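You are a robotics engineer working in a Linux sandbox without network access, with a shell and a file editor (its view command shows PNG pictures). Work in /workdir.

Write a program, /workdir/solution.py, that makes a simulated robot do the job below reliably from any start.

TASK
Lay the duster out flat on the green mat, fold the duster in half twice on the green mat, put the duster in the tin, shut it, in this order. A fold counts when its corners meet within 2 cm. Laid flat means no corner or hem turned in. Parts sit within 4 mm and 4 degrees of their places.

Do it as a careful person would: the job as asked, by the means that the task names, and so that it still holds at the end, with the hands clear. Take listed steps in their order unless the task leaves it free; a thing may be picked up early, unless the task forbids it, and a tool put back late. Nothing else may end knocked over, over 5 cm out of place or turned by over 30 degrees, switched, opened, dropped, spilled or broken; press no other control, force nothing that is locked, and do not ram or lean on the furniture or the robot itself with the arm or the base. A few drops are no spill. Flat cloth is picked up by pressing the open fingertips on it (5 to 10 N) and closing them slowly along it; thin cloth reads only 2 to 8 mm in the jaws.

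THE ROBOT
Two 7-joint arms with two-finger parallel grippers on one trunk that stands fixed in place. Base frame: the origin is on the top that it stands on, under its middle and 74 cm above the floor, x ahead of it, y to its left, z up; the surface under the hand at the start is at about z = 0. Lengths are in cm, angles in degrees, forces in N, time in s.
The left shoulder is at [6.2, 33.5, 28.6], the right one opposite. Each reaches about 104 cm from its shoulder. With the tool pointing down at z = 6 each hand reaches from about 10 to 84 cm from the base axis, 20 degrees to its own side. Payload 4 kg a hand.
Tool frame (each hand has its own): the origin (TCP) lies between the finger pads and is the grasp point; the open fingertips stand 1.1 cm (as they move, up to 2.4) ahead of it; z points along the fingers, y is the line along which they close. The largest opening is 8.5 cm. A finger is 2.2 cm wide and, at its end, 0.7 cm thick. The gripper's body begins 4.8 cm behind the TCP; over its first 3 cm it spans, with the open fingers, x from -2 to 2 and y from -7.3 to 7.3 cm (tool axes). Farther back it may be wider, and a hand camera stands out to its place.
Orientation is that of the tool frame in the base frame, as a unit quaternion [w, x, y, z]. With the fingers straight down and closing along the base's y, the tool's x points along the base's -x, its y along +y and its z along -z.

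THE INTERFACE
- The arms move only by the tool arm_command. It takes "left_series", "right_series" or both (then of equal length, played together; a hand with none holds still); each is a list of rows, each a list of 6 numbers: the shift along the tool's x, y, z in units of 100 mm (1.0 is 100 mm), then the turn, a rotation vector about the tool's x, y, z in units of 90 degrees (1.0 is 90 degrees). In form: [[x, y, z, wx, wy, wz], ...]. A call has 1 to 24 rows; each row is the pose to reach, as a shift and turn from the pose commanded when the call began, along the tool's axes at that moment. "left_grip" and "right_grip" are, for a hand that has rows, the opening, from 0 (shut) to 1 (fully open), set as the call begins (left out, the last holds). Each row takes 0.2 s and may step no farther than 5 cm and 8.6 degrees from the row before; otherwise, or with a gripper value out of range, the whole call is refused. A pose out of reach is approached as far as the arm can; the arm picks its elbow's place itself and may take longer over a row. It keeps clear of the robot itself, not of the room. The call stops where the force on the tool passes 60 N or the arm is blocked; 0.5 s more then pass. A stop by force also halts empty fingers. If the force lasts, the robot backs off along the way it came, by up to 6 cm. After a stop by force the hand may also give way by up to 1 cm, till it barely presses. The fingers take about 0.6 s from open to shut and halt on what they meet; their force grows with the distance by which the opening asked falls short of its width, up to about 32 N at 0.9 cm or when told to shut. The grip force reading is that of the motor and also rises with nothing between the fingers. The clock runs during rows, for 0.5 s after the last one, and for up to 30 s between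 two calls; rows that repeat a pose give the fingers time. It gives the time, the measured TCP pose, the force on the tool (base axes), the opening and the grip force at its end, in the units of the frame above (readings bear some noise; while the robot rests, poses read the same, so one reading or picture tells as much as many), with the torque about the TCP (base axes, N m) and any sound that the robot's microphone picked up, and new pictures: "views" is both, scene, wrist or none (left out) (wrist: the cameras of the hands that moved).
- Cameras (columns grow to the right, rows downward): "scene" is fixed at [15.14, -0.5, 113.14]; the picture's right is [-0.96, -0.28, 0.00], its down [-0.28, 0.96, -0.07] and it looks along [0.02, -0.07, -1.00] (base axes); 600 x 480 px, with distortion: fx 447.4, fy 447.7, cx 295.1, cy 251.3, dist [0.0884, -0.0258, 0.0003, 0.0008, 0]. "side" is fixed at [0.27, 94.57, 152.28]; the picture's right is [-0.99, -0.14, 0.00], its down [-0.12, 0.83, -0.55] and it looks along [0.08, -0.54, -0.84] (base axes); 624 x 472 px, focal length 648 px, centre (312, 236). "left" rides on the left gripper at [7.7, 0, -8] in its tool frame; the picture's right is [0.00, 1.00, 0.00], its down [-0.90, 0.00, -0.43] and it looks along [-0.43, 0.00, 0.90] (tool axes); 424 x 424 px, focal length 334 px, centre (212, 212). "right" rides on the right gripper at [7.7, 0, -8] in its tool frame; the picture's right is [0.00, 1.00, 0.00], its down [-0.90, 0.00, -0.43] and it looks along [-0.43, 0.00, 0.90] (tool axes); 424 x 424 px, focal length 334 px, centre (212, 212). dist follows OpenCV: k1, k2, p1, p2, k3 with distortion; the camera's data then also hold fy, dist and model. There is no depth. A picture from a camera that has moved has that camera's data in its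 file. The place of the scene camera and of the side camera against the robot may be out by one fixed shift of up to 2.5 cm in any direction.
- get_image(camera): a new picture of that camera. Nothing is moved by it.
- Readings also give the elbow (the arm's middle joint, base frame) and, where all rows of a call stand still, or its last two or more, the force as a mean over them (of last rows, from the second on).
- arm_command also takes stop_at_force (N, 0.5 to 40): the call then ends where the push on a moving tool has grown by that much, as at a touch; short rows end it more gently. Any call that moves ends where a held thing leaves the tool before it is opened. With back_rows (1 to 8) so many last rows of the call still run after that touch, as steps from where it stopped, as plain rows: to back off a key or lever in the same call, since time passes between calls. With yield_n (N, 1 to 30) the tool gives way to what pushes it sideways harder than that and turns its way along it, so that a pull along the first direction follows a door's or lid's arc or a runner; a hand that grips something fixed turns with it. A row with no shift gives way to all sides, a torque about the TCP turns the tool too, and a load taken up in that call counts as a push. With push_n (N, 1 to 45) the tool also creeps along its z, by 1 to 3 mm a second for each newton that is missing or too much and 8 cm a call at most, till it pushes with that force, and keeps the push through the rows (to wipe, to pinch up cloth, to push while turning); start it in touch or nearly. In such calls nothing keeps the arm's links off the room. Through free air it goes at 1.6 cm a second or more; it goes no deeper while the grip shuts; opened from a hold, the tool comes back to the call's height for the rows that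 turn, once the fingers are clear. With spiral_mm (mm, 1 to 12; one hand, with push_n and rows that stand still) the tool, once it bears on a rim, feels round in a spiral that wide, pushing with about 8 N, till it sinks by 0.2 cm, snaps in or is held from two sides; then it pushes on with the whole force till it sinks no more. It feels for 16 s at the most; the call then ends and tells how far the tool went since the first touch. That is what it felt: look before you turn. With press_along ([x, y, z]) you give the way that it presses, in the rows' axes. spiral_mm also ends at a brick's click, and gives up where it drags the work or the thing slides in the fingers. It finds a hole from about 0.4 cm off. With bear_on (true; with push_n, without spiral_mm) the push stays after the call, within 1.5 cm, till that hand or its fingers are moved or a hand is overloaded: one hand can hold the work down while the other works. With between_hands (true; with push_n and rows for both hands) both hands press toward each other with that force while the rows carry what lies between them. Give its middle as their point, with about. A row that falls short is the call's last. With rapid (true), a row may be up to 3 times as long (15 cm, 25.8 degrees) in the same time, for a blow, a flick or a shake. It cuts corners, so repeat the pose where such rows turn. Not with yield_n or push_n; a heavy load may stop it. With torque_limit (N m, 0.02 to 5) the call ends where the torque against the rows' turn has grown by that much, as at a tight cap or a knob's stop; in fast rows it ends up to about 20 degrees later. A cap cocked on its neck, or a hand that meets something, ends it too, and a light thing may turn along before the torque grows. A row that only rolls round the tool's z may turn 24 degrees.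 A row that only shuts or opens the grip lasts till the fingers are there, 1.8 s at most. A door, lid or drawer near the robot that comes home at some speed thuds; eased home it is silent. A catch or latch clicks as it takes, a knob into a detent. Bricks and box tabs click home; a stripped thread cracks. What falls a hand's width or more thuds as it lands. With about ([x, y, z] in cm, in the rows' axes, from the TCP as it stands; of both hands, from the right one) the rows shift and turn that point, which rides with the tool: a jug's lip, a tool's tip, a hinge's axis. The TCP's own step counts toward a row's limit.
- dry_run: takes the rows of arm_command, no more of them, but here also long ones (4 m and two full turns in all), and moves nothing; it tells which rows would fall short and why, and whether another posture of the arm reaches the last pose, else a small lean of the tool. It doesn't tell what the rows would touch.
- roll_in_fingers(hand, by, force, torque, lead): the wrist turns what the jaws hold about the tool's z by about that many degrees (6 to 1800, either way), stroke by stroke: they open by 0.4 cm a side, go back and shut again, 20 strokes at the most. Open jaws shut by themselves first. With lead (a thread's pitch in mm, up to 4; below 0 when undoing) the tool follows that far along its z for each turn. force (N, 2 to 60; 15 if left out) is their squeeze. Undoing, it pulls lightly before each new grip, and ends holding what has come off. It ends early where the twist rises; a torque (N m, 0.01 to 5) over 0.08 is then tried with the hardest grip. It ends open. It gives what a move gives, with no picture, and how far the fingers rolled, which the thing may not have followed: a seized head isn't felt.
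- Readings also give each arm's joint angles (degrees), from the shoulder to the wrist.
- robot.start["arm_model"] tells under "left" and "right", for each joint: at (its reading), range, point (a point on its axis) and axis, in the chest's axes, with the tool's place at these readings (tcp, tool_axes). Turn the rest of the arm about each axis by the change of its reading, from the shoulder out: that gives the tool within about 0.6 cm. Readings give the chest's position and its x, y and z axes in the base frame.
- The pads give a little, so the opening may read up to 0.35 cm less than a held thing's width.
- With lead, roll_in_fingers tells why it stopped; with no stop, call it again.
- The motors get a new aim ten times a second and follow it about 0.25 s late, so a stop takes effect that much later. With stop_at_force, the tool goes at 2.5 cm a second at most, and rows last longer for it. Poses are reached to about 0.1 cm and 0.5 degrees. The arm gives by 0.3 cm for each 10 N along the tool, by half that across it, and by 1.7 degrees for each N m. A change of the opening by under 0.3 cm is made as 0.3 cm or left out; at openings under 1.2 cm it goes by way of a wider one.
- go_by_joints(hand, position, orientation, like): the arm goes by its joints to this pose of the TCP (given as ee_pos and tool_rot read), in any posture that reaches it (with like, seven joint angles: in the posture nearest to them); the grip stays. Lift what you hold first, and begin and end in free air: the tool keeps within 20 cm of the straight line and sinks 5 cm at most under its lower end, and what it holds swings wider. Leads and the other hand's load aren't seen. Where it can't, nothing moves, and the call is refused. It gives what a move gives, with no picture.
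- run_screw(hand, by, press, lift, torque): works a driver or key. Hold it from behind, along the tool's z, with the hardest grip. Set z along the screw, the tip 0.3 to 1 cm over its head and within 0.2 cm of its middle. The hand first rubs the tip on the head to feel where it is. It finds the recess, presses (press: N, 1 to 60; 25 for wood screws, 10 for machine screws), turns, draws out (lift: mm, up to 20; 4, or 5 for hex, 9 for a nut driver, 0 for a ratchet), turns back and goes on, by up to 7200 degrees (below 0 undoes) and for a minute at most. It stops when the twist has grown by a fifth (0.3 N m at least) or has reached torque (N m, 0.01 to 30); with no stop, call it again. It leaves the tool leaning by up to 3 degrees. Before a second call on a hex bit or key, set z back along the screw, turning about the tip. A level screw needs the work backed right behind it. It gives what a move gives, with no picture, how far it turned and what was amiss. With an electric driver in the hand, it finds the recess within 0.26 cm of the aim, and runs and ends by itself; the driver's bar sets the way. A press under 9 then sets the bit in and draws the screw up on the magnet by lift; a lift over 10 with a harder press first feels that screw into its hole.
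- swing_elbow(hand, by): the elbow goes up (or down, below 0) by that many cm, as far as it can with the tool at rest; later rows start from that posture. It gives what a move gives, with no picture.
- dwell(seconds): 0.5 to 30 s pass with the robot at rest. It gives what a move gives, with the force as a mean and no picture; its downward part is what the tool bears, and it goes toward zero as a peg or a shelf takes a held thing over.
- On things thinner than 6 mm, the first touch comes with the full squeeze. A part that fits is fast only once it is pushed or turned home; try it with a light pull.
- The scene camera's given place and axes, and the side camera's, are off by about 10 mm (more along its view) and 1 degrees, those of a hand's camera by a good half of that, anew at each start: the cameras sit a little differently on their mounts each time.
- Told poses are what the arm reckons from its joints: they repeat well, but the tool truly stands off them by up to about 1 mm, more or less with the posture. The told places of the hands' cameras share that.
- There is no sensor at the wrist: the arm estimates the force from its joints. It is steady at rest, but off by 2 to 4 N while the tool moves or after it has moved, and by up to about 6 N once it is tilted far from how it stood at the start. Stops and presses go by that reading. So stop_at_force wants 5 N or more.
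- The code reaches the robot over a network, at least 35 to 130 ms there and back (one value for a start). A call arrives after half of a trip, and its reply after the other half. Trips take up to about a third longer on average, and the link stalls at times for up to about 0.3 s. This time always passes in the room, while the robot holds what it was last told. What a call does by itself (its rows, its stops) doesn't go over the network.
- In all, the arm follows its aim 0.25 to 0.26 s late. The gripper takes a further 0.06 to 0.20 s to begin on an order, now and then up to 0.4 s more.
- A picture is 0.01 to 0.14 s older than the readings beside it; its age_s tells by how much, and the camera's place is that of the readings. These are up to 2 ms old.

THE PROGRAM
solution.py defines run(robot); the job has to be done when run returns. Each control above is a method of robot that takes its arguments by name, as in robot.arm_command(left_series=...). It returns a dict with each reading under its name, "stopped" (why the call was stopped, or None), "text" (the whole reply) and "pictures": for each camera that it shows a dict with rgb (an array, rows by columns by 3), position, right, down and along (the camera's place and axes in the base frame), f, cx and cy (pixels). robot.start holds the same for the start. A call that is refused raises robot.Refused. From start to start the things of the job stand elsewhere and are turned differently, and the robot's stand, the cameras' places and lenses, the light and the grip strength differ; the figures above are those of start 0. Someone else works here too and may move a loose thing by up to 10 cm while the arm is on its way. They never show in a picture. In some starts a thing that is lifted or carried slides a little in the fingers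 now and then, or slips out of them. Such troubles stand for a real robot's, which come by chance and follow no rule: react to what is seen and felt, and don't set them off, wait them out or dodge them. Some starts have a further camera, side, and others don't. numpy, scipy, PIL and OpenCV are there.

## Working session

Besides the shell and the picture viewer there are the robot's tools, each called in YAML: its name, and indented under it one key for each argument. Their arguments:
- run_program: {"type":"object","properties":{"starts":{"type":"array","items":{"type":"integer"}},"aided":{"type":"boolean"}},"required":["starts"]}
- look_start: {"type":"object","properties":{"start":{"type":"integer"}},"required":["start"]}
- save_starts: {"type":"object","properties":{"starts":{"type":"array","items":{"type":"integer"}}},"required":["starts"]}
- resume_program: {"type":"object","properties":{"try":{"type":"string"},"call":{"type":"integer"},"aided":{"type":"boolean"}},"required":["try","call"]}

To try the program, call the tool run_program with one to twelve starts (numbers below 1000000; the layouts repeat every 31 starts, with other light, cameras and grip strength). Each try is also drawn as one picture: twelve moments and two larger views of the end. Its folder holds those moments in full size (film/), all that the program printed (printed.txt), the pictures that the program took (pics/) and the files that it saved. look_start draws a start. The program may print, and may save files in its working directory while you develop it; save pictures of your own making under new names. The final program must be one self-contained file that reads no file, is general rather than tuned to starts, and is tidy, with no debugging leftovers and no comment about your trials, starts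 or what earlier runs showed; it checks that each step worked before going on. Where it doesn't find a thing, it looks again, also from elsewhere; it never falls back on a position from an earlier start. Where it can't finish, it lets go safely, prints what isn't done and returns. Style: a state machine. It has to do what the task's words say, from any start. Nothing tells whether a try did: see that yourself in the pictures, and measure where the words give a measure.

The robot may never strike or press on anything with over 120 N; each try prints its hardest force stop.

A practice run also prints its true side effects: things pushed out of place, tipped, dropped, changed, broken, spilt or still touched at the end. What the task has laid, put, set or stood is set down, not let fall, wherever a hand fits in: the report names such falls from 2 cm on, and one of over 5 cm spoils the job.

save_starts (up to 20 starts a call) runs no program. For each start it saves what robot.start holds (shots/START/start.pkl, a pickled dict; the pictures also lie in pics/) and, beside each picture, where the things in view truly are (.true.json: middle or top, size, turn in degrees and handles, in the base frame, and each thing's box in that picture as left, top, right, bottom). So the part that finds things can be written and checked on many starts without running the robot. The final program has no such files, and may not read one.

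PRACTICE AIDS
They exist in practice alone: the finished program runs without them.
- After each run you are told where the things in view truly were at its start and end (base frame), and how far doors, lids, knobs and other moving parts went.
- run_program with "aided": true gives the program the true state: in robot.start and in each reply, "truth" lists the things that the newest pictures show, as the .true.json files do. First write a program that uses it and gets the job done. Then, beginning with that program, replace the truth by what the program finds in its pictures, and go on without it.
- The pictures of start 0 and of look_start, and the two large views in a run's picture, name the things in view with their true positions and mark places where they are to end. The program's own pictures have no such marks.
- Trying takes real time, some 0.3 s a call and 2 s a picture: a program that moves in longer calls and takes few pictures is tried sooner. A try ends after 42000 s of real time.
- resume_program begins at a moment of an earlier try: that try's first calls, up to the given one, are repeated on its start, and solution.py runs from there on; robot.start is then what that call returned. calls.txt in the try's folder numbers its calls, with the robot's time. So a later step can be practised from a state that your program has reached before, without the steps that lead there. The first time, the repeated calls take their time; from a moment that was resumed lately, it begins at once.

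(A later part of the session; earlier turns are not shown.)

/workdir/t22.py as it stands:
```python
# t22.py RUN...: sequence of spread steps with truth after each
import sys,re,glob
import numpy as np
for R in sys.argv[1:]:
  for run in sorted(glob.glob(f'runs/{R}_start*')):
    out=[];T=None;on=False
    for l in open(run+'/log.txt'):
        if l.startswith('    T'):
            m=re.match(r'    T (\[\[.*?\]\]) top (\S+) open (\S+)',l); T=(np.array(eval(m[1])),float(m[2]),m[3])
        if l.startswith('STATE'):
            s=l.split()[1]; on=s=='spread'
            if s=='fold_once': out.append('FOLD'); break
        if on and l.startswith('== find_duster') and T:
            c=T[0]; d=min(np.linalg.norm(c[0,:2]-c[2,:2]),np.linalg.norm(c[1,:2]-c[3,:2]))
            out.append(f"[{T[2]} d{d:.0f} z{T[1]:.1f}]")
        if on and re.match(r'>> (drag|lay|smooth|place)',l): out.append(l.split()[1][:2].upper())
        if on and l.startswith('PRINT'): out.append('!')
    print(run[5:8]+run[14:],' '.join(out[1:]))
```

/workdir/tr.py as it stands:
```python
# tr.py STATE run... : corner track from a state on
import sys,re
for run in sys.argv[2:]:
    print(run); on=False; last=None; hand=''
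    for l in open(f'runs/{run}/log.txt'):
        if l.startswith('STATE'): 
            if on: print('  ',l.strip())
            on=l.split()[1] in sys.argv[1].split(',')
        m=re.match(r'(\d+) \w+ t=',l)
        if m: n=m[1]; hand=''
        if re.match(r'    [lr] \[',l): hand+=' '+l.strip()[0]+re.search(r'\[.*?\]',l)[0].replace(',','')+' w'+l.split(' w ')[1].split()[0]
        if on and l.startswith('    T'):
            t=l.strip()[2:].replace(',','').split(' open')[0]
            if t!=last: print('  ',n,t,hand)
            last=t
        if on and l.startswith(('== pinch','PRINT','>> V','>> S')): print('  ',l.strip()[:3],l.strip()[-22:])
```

run_program:
  starts: [155,157,158,160,161,162,163,165,167,169,173,181]
  aided: true

```text
start 155: the program ran to its end; ended at 483 s after 231 calls; force stops 0; side effects: none; picture: runs/044_start155/film.png
truly, at the start (base frame, cm): duster middle [10.2, -13.2, 2.0], its own corners [[6.0, -10.5, 0.1], [10.5, -23.5, 0.1], [14.7, -23.5, 0.1], [12.4, -1.9, 0.3]], 33% lying open; green mat top [15.0, 17.0, 0.2], turned -90.0 degrees; tin top [44.9, -7.2, 0.4], turned 54.0 degrees; tin middle [44.9, -7.2, 2.5], turned 54.0 degrees; tin lid middle [33.5, -42.2, 1.8], turned 7.0 degrees
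truly, at the end (base frame, cm): duster middle [44.2, -6.9, 0.9], its own corners [[35.9, -8.7, 2.1], [35.0, -7.7, 1.8], [34.9, -8.1, 1.7], [35.7, -7.7, 1.2]], 26% lying open; green mat top [15.0, 17.0, 0.2], turned -90.0 degrees; tin top [45.1, -7.2, 0.4], turned 54.0 degrees; tin middle [45.1, -7.2, 2.5], turned 54.0 degrees; tin lid middle [45.2, -7.3, 6.1], turned -36.0 degrees; keypad phone leaflet middle [43.4, 64.0, 13.3], turned -90.0 degrees; new screen middle [24.0, 46.5, 1.3], turned -90.0 degrees; screen rest middle [23.5, 46.5, 0.6], turned -90.0 degrees; yellow scrap tray middle [8.0, 45.5, 1.3], turned -90.0 degrees

start 157: the program ran to its end; ended at 467 s after 226 calls; force stops 0; side effects: none; picture: runs/044_start157/film.png
truly, at the start (base frame, cm): duster middle [5.7, -14.9, 1.7], its own corners [[2.1, -11.6, 0.1], [3.3, -24.8, 0.1], [6.3, -25.8, 1.2], [14.4, -6.0, 0.1]], 36% lying open; green mat top [15.0, 17.0, 0.2], turned -90.0 degrees; tin top [42.1, -11.9, 0.4], turned -159.0 degrees; tin middle [42.1, -11.9, 2.5], turned -159.0 degrees; tin lid middle [27.0, -42.7, 1.8], turned 136.0 degrees
truly, at the end (base frame, cm): duster middle [41.4, -12.3, 1.0], its own corners [[33.0, -9.5, 1.1], [33.1, -8.7, 1.1], [32.4, -11.2, 1.6], [32.6, -10.0, 0.8]], 25% lying open; green mat top [15.0, 17.0, 0.2], turned -90.0 degrees; tin top [42.3, -12.1, 0.4], turned -159.0 degrees; tin middle [42.3, -12.1, 2.5], turned -159.0 degrees; tin lid middle [42.4, -12.2, 6.1], turned 111.0 degrees; red battery cover middle [17.5, 64.0, 2.4], turned -90.0 degrees; inner frame middle [17.5, 64.0, 2.4], turned -90.0 degrees; keypad phone leaflet middle [43.4, 64.0, 13.3], turned -90.0 degrees; new screen middle [24.0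, 46.5, 1.3], turned -90.0 degrees; screen rest middle [23.5, 46.5, 0.6], turned -90.0 degrees; yellow scrap tray middle [8.0, 45.5, 1.3], turned -90.0 degrees

start 158: the program ran to its end; ended at 490 s after 226 calls; force stops 0; side effects: none; picture: runs/044_start158/film.png
truly, at the start (base frame, cm): duster middle [9.8, -16.3, 1.7], its own corners [[6.0, -12.4, 0.1], [7.4, -27.2, 0.3], [13.6, -26.5, 0.1], [16.1, -3.4, 0.2]], 40% lying open; green mat top [15.0, 17.0, 0.2], turned -90.0 degrees; tin top [40.0, -9.5, 0.4], turned 107.0 degrees; tin middle [40.0, -9.5, 2.5], turned 107.0 degrees; tin lid middle [31.8, -34.5, 1.8], turned 77.0 degrees
truly, at the end (base frame, cm): duster middle [39.4, -8.9, 0.8], its own corners [[31.8, -5.2, 1.1], [32.0, -3.7, 1.4], [30.9, -4.4, 0.7], [31.2, -4.2, 0.5]], 27% lying open; green mat top [15.0, 17.0, 0.2], turned -90.0 degrees; tin top [40.1, -9.5, 0.4], turned 106.0 degrees; tin middle [40.1, -9.5, 2.5], turned 106.0 degrees; tin lid middle [40.2, -9.5, 6.1], turned 105.0 degrees; keypad phone leaflet middle [43.4, 64.0, 13.3], turned -90.0 degrees; new screen middle [24.0, 46.5, 1.3], turned -90.0 degrees; screen rest middle [23.5, 46.5, 0.6], turned -90.0 degrees; yellow scrap tray middle [8.0, 45.5, 1.3], turned -90.0 degrees

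start 160: the program ran to its end; ended at 483 s after 227 calls; force stops 0; side effects: none; picture: runs/044_start160/film.png
truly, at the start (base frame, cm): duster middle [7.7, -16.3, 1.8], its own corners [[2.5, -15.2, 0.1], [7.8, -26.5, 0.1], [8.5, -26.4, 0.5], [12.1, -3.9, 0.1]], 30% lying open; green mat top [15.0, 17.0, 0.2], turned -90.0 degrees; tin top [45.0, -8.5, 0.4], turned -13.0 degrees; tin middle [45.0, -8.5, 2.5], turned -13.0 degrees; tin lid middle [37.2, -36.5, 1.8], turned -63.0 degrees
truly, at the end (base frame, cm): duster middle [44.9, -7.6, 0.9], its own corners [[39.6, -0.6, 0.9], [40.4, 0.5, 0.9], [40.1, 0.5, 0.6], [40.2, 0.4, 0.5]], 26% lying open; green mat top [15.0, 17.0, 0.2], turned -90.0 degrees; tin top [45.2, -8.5, 0.4], turned -13.0 degrees; tin middle [45.2, -8.5, 2.5], turned -13.0 degrees; tin lid middle [45.2, -8.5, 6.1], turned -103.0 degrees; red battery cover middle [17.5, 64.0, 2.4], turned -90.0 degrees; inner frame middle [17.5, 64.0, 2.4], turned -90.0 degrees; red faceplate middle [17.5, 64.0, 1.9], turned -90.0 degrees; keypad phone leaflet middle [43.4, 64.0, 13.3], turned -90.0 degrees; new screen middle [24.0, 46.5, 1.3], turned -90.0 degrees; screen rest middle [23.5, 46.5, 0.6], turned -90.0 degrees; yellow scrap tray middle [8.0, 45.5, 1.3], turned -90.0 degrees

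start 161: the program ran to its end; ended at 613 s after 306 calls; force stops 0; side effects: none; picture: runs/044_start161/film.png
truly, at the start (base frame, cm): duster middle [9.7, -14.6, 1.7], its own corners [[7.0, -12.4, 0.1], [9.1, -23.9, 0.1], [10.9, -25.6, 0.1], [14.6, -5.8, 0.1]], 33% lying open; green mat top [15.0, 17.0, 0.2], turned -90.0 degrees; tin top [38.6, -15.1, 0.4], turned -76.0 degrees; tin middle [38.6, -15.1, 2.5], turned -76.0 degrees; tin lid middle [33.2, -42.3, 1.8], turned 5.0 degrees
truly, at the end (base frame, cm): duster middle [38.6, -15.4, 1.1], its own corners [[31.3, -10.7, 1.3], [31.1, -10.4, 1.1], [29.5, -13.4, 1.1], [31.5, -12.1, 1.0]], 26% lying open; green mat top [15.0, 17.0, 0.2], turned -90.0 degrees; tin middle [38.7, -15.2, 2.5], turned -76.0 degrees; tin lid middle [38.7, -15.2, 6.1], turned 14.0 degrees; red battery cover middle [17.5, 64.0, 2.4], turned -90.0 degrees; inner frame middle [17.5, 64.0, 2.4], turned -90.0 degrees; keypad phone leaflet middle [43.4, 64.0, 13.3], turned -90.0 degrees; new screen middle [24.0, 46.5, 1.3], turned -90.0 degrees; screen rest middle [23.5, 46.5, 0.6], turned -90.0 degrees; yellow scrap tray middle [8.0, 45.5, 1.3], turned -90.0 degrees

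start 162: the program ran to its end; ended at 449 s after 217 calls; force stops 0; side effects: none; picture: runs/044_start162/film.png
truly, at the start (base frame, cm): duster middle [9.1, -15.8, 1.7], its own corners [[3.7, -15.0, 0.1], [9.0, -26.4, 0.1], [13.0, -25.5, 0.3], [14.0, -2.2, 0.5]], 38% lying open; green mat top [15.0, 17.0, 0.2], turned -90.0 degrees; tin top [48.3, -1.7, 0.4], turned 23.0 degrees; tin middle [48.3, -1.7, 2.5], turned 23.0 degrees; tin lid middle [38.9, -34.9, 1.8], turned 36.0 degrees
truly, at the end (base frame, cm): duster middle [48.4, -3.1, 0.8], its own corners [[40.0, -0.9, 0.9], [40.6, 0.9, 0.9], [39.4, 1.0, 0.8], [39.7, 1.0, 0.5]], 27% lying open; green mat top [15.0, 17.0, 0.2], turned -90.0 degrees; tin top [48.4, -1.7, 0.4], turned 23.0 degrees; tin middle [48.4, -1.7, 2.5], turned 23.0 degrees; tin lid middle [48.4, -1.7, 6.1], turned 22.0 degrees; red battery cover middle [17.5, 64.0, 2.4], turned -90.0 degrees; inner frame middle [17.5, 64.0, 2.4], turned -90.0 degrees; keypad phone leaflet middle [43.4, 64.0, 13.3], turned -90.0 degrees; new screen middle [24.0, 46.5, 1.3], turned -90.0 degrees; screen rest middle [23.5, 46.5, 0.6], turned -90.0 degrees; yellow scrap tray middle [8.0, 45.5, 1.3], turned -90.0 degrees

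start 163: the program ran to its end; ended at 501 s after 241 calls; force stops 0; side effects: none; picture: runs/044_start163/film.png
truly, at the start (base frame, cm): duster middle [9.6, -16.4, 2.0], its own corners [[4.8, -12.3, 0.2], [8.7, -26.4, 0.5], [11.3, -25.2, 2.4], [14.7, -4.0, 0.2]], 33% lying open; green mat top [15.0, 17.0, 0.2], turned -90.0 degrees; tin top [34.8, -1.1, 0.6], turned 165.0 degrees; tin middle [34.8, -1.2, 2.7], turned 165.0 degrees; tin lid middle [37.7, -36.8, 1.8], turned -156.0 degrees
truly, at the end (base frame, cm): duster middle [34.9, -0.8, 1.1], its own corners [[30.1, 6.5, 1.8], [30.1, 6.9, 1.2], [30.0, 7.0, 1.1], [30.1, 7.5, 0.8]], 25% lying open; green mat top [15.0, 17.0, 0.2], turned -90.0 degrees; tin top [35.0, -1.1, 0.6], turned 165.0 degrees; tin middle [35.1, -1.1, 2.7], turned 165.0 degrees; tin lid middle [35.1, -1.1, 6.2], turned 164.0 degrees; red battery cover middle [17.5, 64.0, 2.4], turned -90.0 degrees; inner frame middle [17.5, 64.0, 2.4], turned -90.0 degrees; keypad phone leaflet middle [43.4, 64.0, 13.3], turned -90.0 degrees; new screen middle [24.0, 46.5, 1.3], turned -90.0 degrees; screen rest middle [23.5, 46.5, 0.6], turned -90.0 degrees; yellow scrap tray middle [8.0, 45.5, 1.3], turned -90.0 degrees

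start 165: the program ran to its end; ended at 595 s after 280 calls; force stops 0; side effects: none; picture: runs/044_start165/film.png
truly, at the start (base frame, cm): duster middle [7.4, -15.2, 1.6], its own corners [[7.5, -13.6, 0.1], [4.7, -24.4, 0.4], [7.4, -26.1, 0.1], [15.8, -4.5, 0.1]], 36% lying open; green mat top [15.0, 17.0, 0.2], turned -90.0 degrees; tin top [42.0, -10.4, 0.4], turned 20.0 degrees; tin middle [42.0, -10.4, 2.5], turned 20.0 degrees; tin lid middle [32.5, -38.0, 1.8], turned -82.0 degrees
truly, at the end (base frame, cm): duster middle [41.1, -9.9, 0.8], its own corners [[32.8, -7.3, 1.6], [32.9, -6.0, 1.5], [32.2, -6.5, 1.0], [32.1, -6.6, 0.8]], 26% lying open; green mat top [15.0, 17.0, 0.2], turned -90.0 degrees; tin top [42.2, -10.2, 0.4], turned 20.0 degrees; tin middle [42.2, -10.2, 2.5], turned 20.0 degrees; tin lid middle [42.3, -10.2, 6.1], turned -70.0 degrees; red battery cover middle [17.5, 64.0, 2.4], turned -90.0 degrees; inner frame middle [17.5, 64.0, 2.4], turned -90.0 degrees; keypad phone leaflet middle [43.4, 64.0, 13.3], turned -90.0 degrees; new screen middle [24.0, 46.5, 1.3], turned -90.0 degrees; screen rest middle [23.5, 46.5, 0.6], turned -90.0 degrees; yellow scrap tray middle [8.0, 45.5, 1.3], turned -90.0 degrees

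start 167: the program ran to its end; ended at 562 s after 273 calls; force stops 0; side effects: none; picture: runs/044_start167/film.png
truly, at the start (base frame, cm): duster middle [9.6, -16.7, 1.7], its own corners [[4.2, -14.1, 0.1], [10.2, -26.0, 0.5], [14.6, -26.5, 0.1], [15.7, -4.3, 0.1]], 40% lying open; green mat top [15.0, 17.0, 0.2], turned -90.0 degrees; tin top [46.4, -12.5, 0.4], turned 16.0 degrees; tin middle [46.4, -12.5, 2.5], turned 16.0 degrees; tin lid middle [38.1, -39.3, 1.8], turned 62.0 degrees
truly, at the end (base frame, cm): duster middle [46.8, -13.5, 1.0], its own corners [[38.0, -8.2, 0.8], [39.8, -9.5, 1.0], [40.5, -7.6, 1.0], [38.7, -9.4, 0.8]], 27% lying open; green mat top [15.0, 17.0, 0.2], turned -90.0 degrees; tin top [46.7, -12.6, 0.4], turned 16.0 degrees; tin middle [46.7, -12.6, 2.5], turned 16.0 degrees; tin lid middle [46.7, -12.5, 6.1], turned 106.0 degrees; red battery cover middle [17.5, 64.0, 2.4], turned -90.0 degrees; inner frame middle [17.5, 64.0, 2.4], turned -90.0 degrees; keypad phone leaflet middle [43.4, 64.0, 13.3], turned -90.0 degrees; new screen middle [24.0, 46.5, 1.3], turned -90.0 degrees; screen rest middle [23.5, 46.5, 0.6], turned -90.0 degrees; yellow scrap tray middle [8.0, 45.5, 1.3], turned -90.0 degrees
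spread: the duster slipped out of the fingers
shut: the lid's knob does not come into the fingers

start 169: the program ran to its end; ended at 463 s after 218 calls; force stops 0; side effects: none; picture: runs/044_start169/film.png
truly, at the start (base frame, cm): duster middle [11.2, -17.8, 1.9], its own corners [[6.4, -14.6, 0.1], [10.1, -27.7, 0.6], [17.0, -27.5, 0.2], [15.0, -5.8, 0.2]], 35% lying open; green mat top [15.0, 17.0, 0.2], turned -90.0 degrees; tin top [42.4, -2.8, 0.5], turned -135.0 degrees; tin middle [42.5, -2.8, 2.6], turned -135.0 degrees; tin lid middle [23.4, -43.1, 1.8], turned 97.0 degrees
truly, at the end (base frame, cm): duster middle [42.5, -3.1, 1.1], its own corners [[41.6, 5.8, 1.6], [42.6, 6.1, 1.6], [39.8, 5.9, 1.1], [41.0, 5.8, 0.7]], 26% lying open; green mat top [15.0, 17.0, 0.2], turned -90.0 degrees; tin top [42.6, -2.8, 0.5], turned -134.0 degrees; tin middle [42.7, -2.8, 2.6], turned -134.0 degrees; tin lid middle [42.7, -2.7, 6.2], turned 136.0 degrees; keypad phone leaflet middle [43.4, 64.0, 13.3], turned -90.0 degrees; new screen middle [24.0, 46.5, 1.3], turned -90.0 degrees; screen rest middle [23.5, 46.5, 0.6], turned -90.0 degrees; yellow scrap tray middle [8.0, 45.5, 1.3], turned -90.0 degrees

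start 173: the program ran to its end; ended at 468 s after 220 calls; force stops 0; side effects: none; picture: runs/044_start173/film.png
truly, at the start (base frame, cm): duster middle [5.9, -16.4, 1.6], its own corners [[1.4, -11.7, 0.1], [3.3, -25.5, 0.5], [10.5, -27.0, 2.5], [10.3, -3.1, 0.1]], 38% lying open; green mat top [15.0, 17.0, 0.2], turned -90.0 degrees; tin top [48.5, 1.0, 0.4], turned -90.0 degrees; tin middle [48.5, 1.0, 2.5], turned -90.0 degrees; tin lid middle [31.1, -39.0, 1.8], turned -119.0 degrees
truly, at the end (base frame, cm): duster middle [48.1, 0.6, 1.1], its own corners [[40.6, 5.7, 1.8], [40.7, 5.8, 0.8], [40.0, 4.8, 0.6], [41.4, 6.9, 0.5]], 25% lying open; green mat top [15.0, 17.0, 0.2], turned -90.0 degrees; tin top [48.7, 1.0, 0.4], turned -90.0 degrees; tin middle [48.7, 1.0, 2.5], turned -90.0 degrees; tin lid middle [48.8, 1.1, 6.1], turned -90.0 degrees; keypad phone leaflet middle [43.4, 64.0, 13.3], turned -90.0 degrees; new screen middle [24.0, 46.5, 1.3], turned -90.0 degrees; screen rest middle [23.5, 46.5, 0.6], turned -90.0 degrees; yellow scrap tray middle [8.0, 45.5, 1.3], turned -90.0 degrees

start 181: the program ran to its end; ended at 481 s after 246 calls; force stops 0; side effects: none; picture: runs/044_start181/film.png
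truly, at the start (base frame, cm): duster middle [4.6, -17.1, 2.0], its own corners [[0.2, -12.2, 0.1], [1.0, -27.2, 0.1], [7.6, -26.9, 0.1], [11.6, -5.5, 0.2]], 34% lying open; green mat top [15.0, 17.0, 0.2], turned -90.0 degrees; tin top [37.7, -10.6, 0.4], turned 24.0 degrees; tin middle [37.7, -10.6, 2.5], turned 24.0 degrees; tin lid middle [35.0, -40.6, 1.8], turned 131.0 degrees
truly, at the end (base frame, cm): duster middle [38.1, -11.0, 1.1], its own corners [[29.3, -6.3, 0.9], [30.1, -8.4, 1.2], [31.0, -6.5, 1.2], [28.9, -9.2, 1.1]], 26% lying open; green mat top [15.0, 17.0, 0.2], turned -90.0 degrees; tin top [37.8, -10.6, 0.4], turned 24.0 degrees; tin middle [37.8, -10.6, 2.5], turned 24.0 degrees; tin lid middle [37.7, -10.5, 6.1], turned 114.0 degrees; red battery cover middle [17.5, 64.0, 2.4], turned -90.0 degrees; inner frame middle [17.5, 64.0, 2.4], turned -90.0 degrees; keypad phone leaflet middle [43.4, 64.0, 13.3], turned -90.0 degrees; new screen middle [24.0, 46.5, 1.3], turned -90.0 degrees; screen rest middle [23.5, 46.5, 0.6], turned -90.0 degrees; yellow scrap tray middle [8.0, 45.5, 1.3], turned -90.0 degrees
spread: the duster slipped out of the fingers
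shut: the lid's knob does not come into the fingers
```

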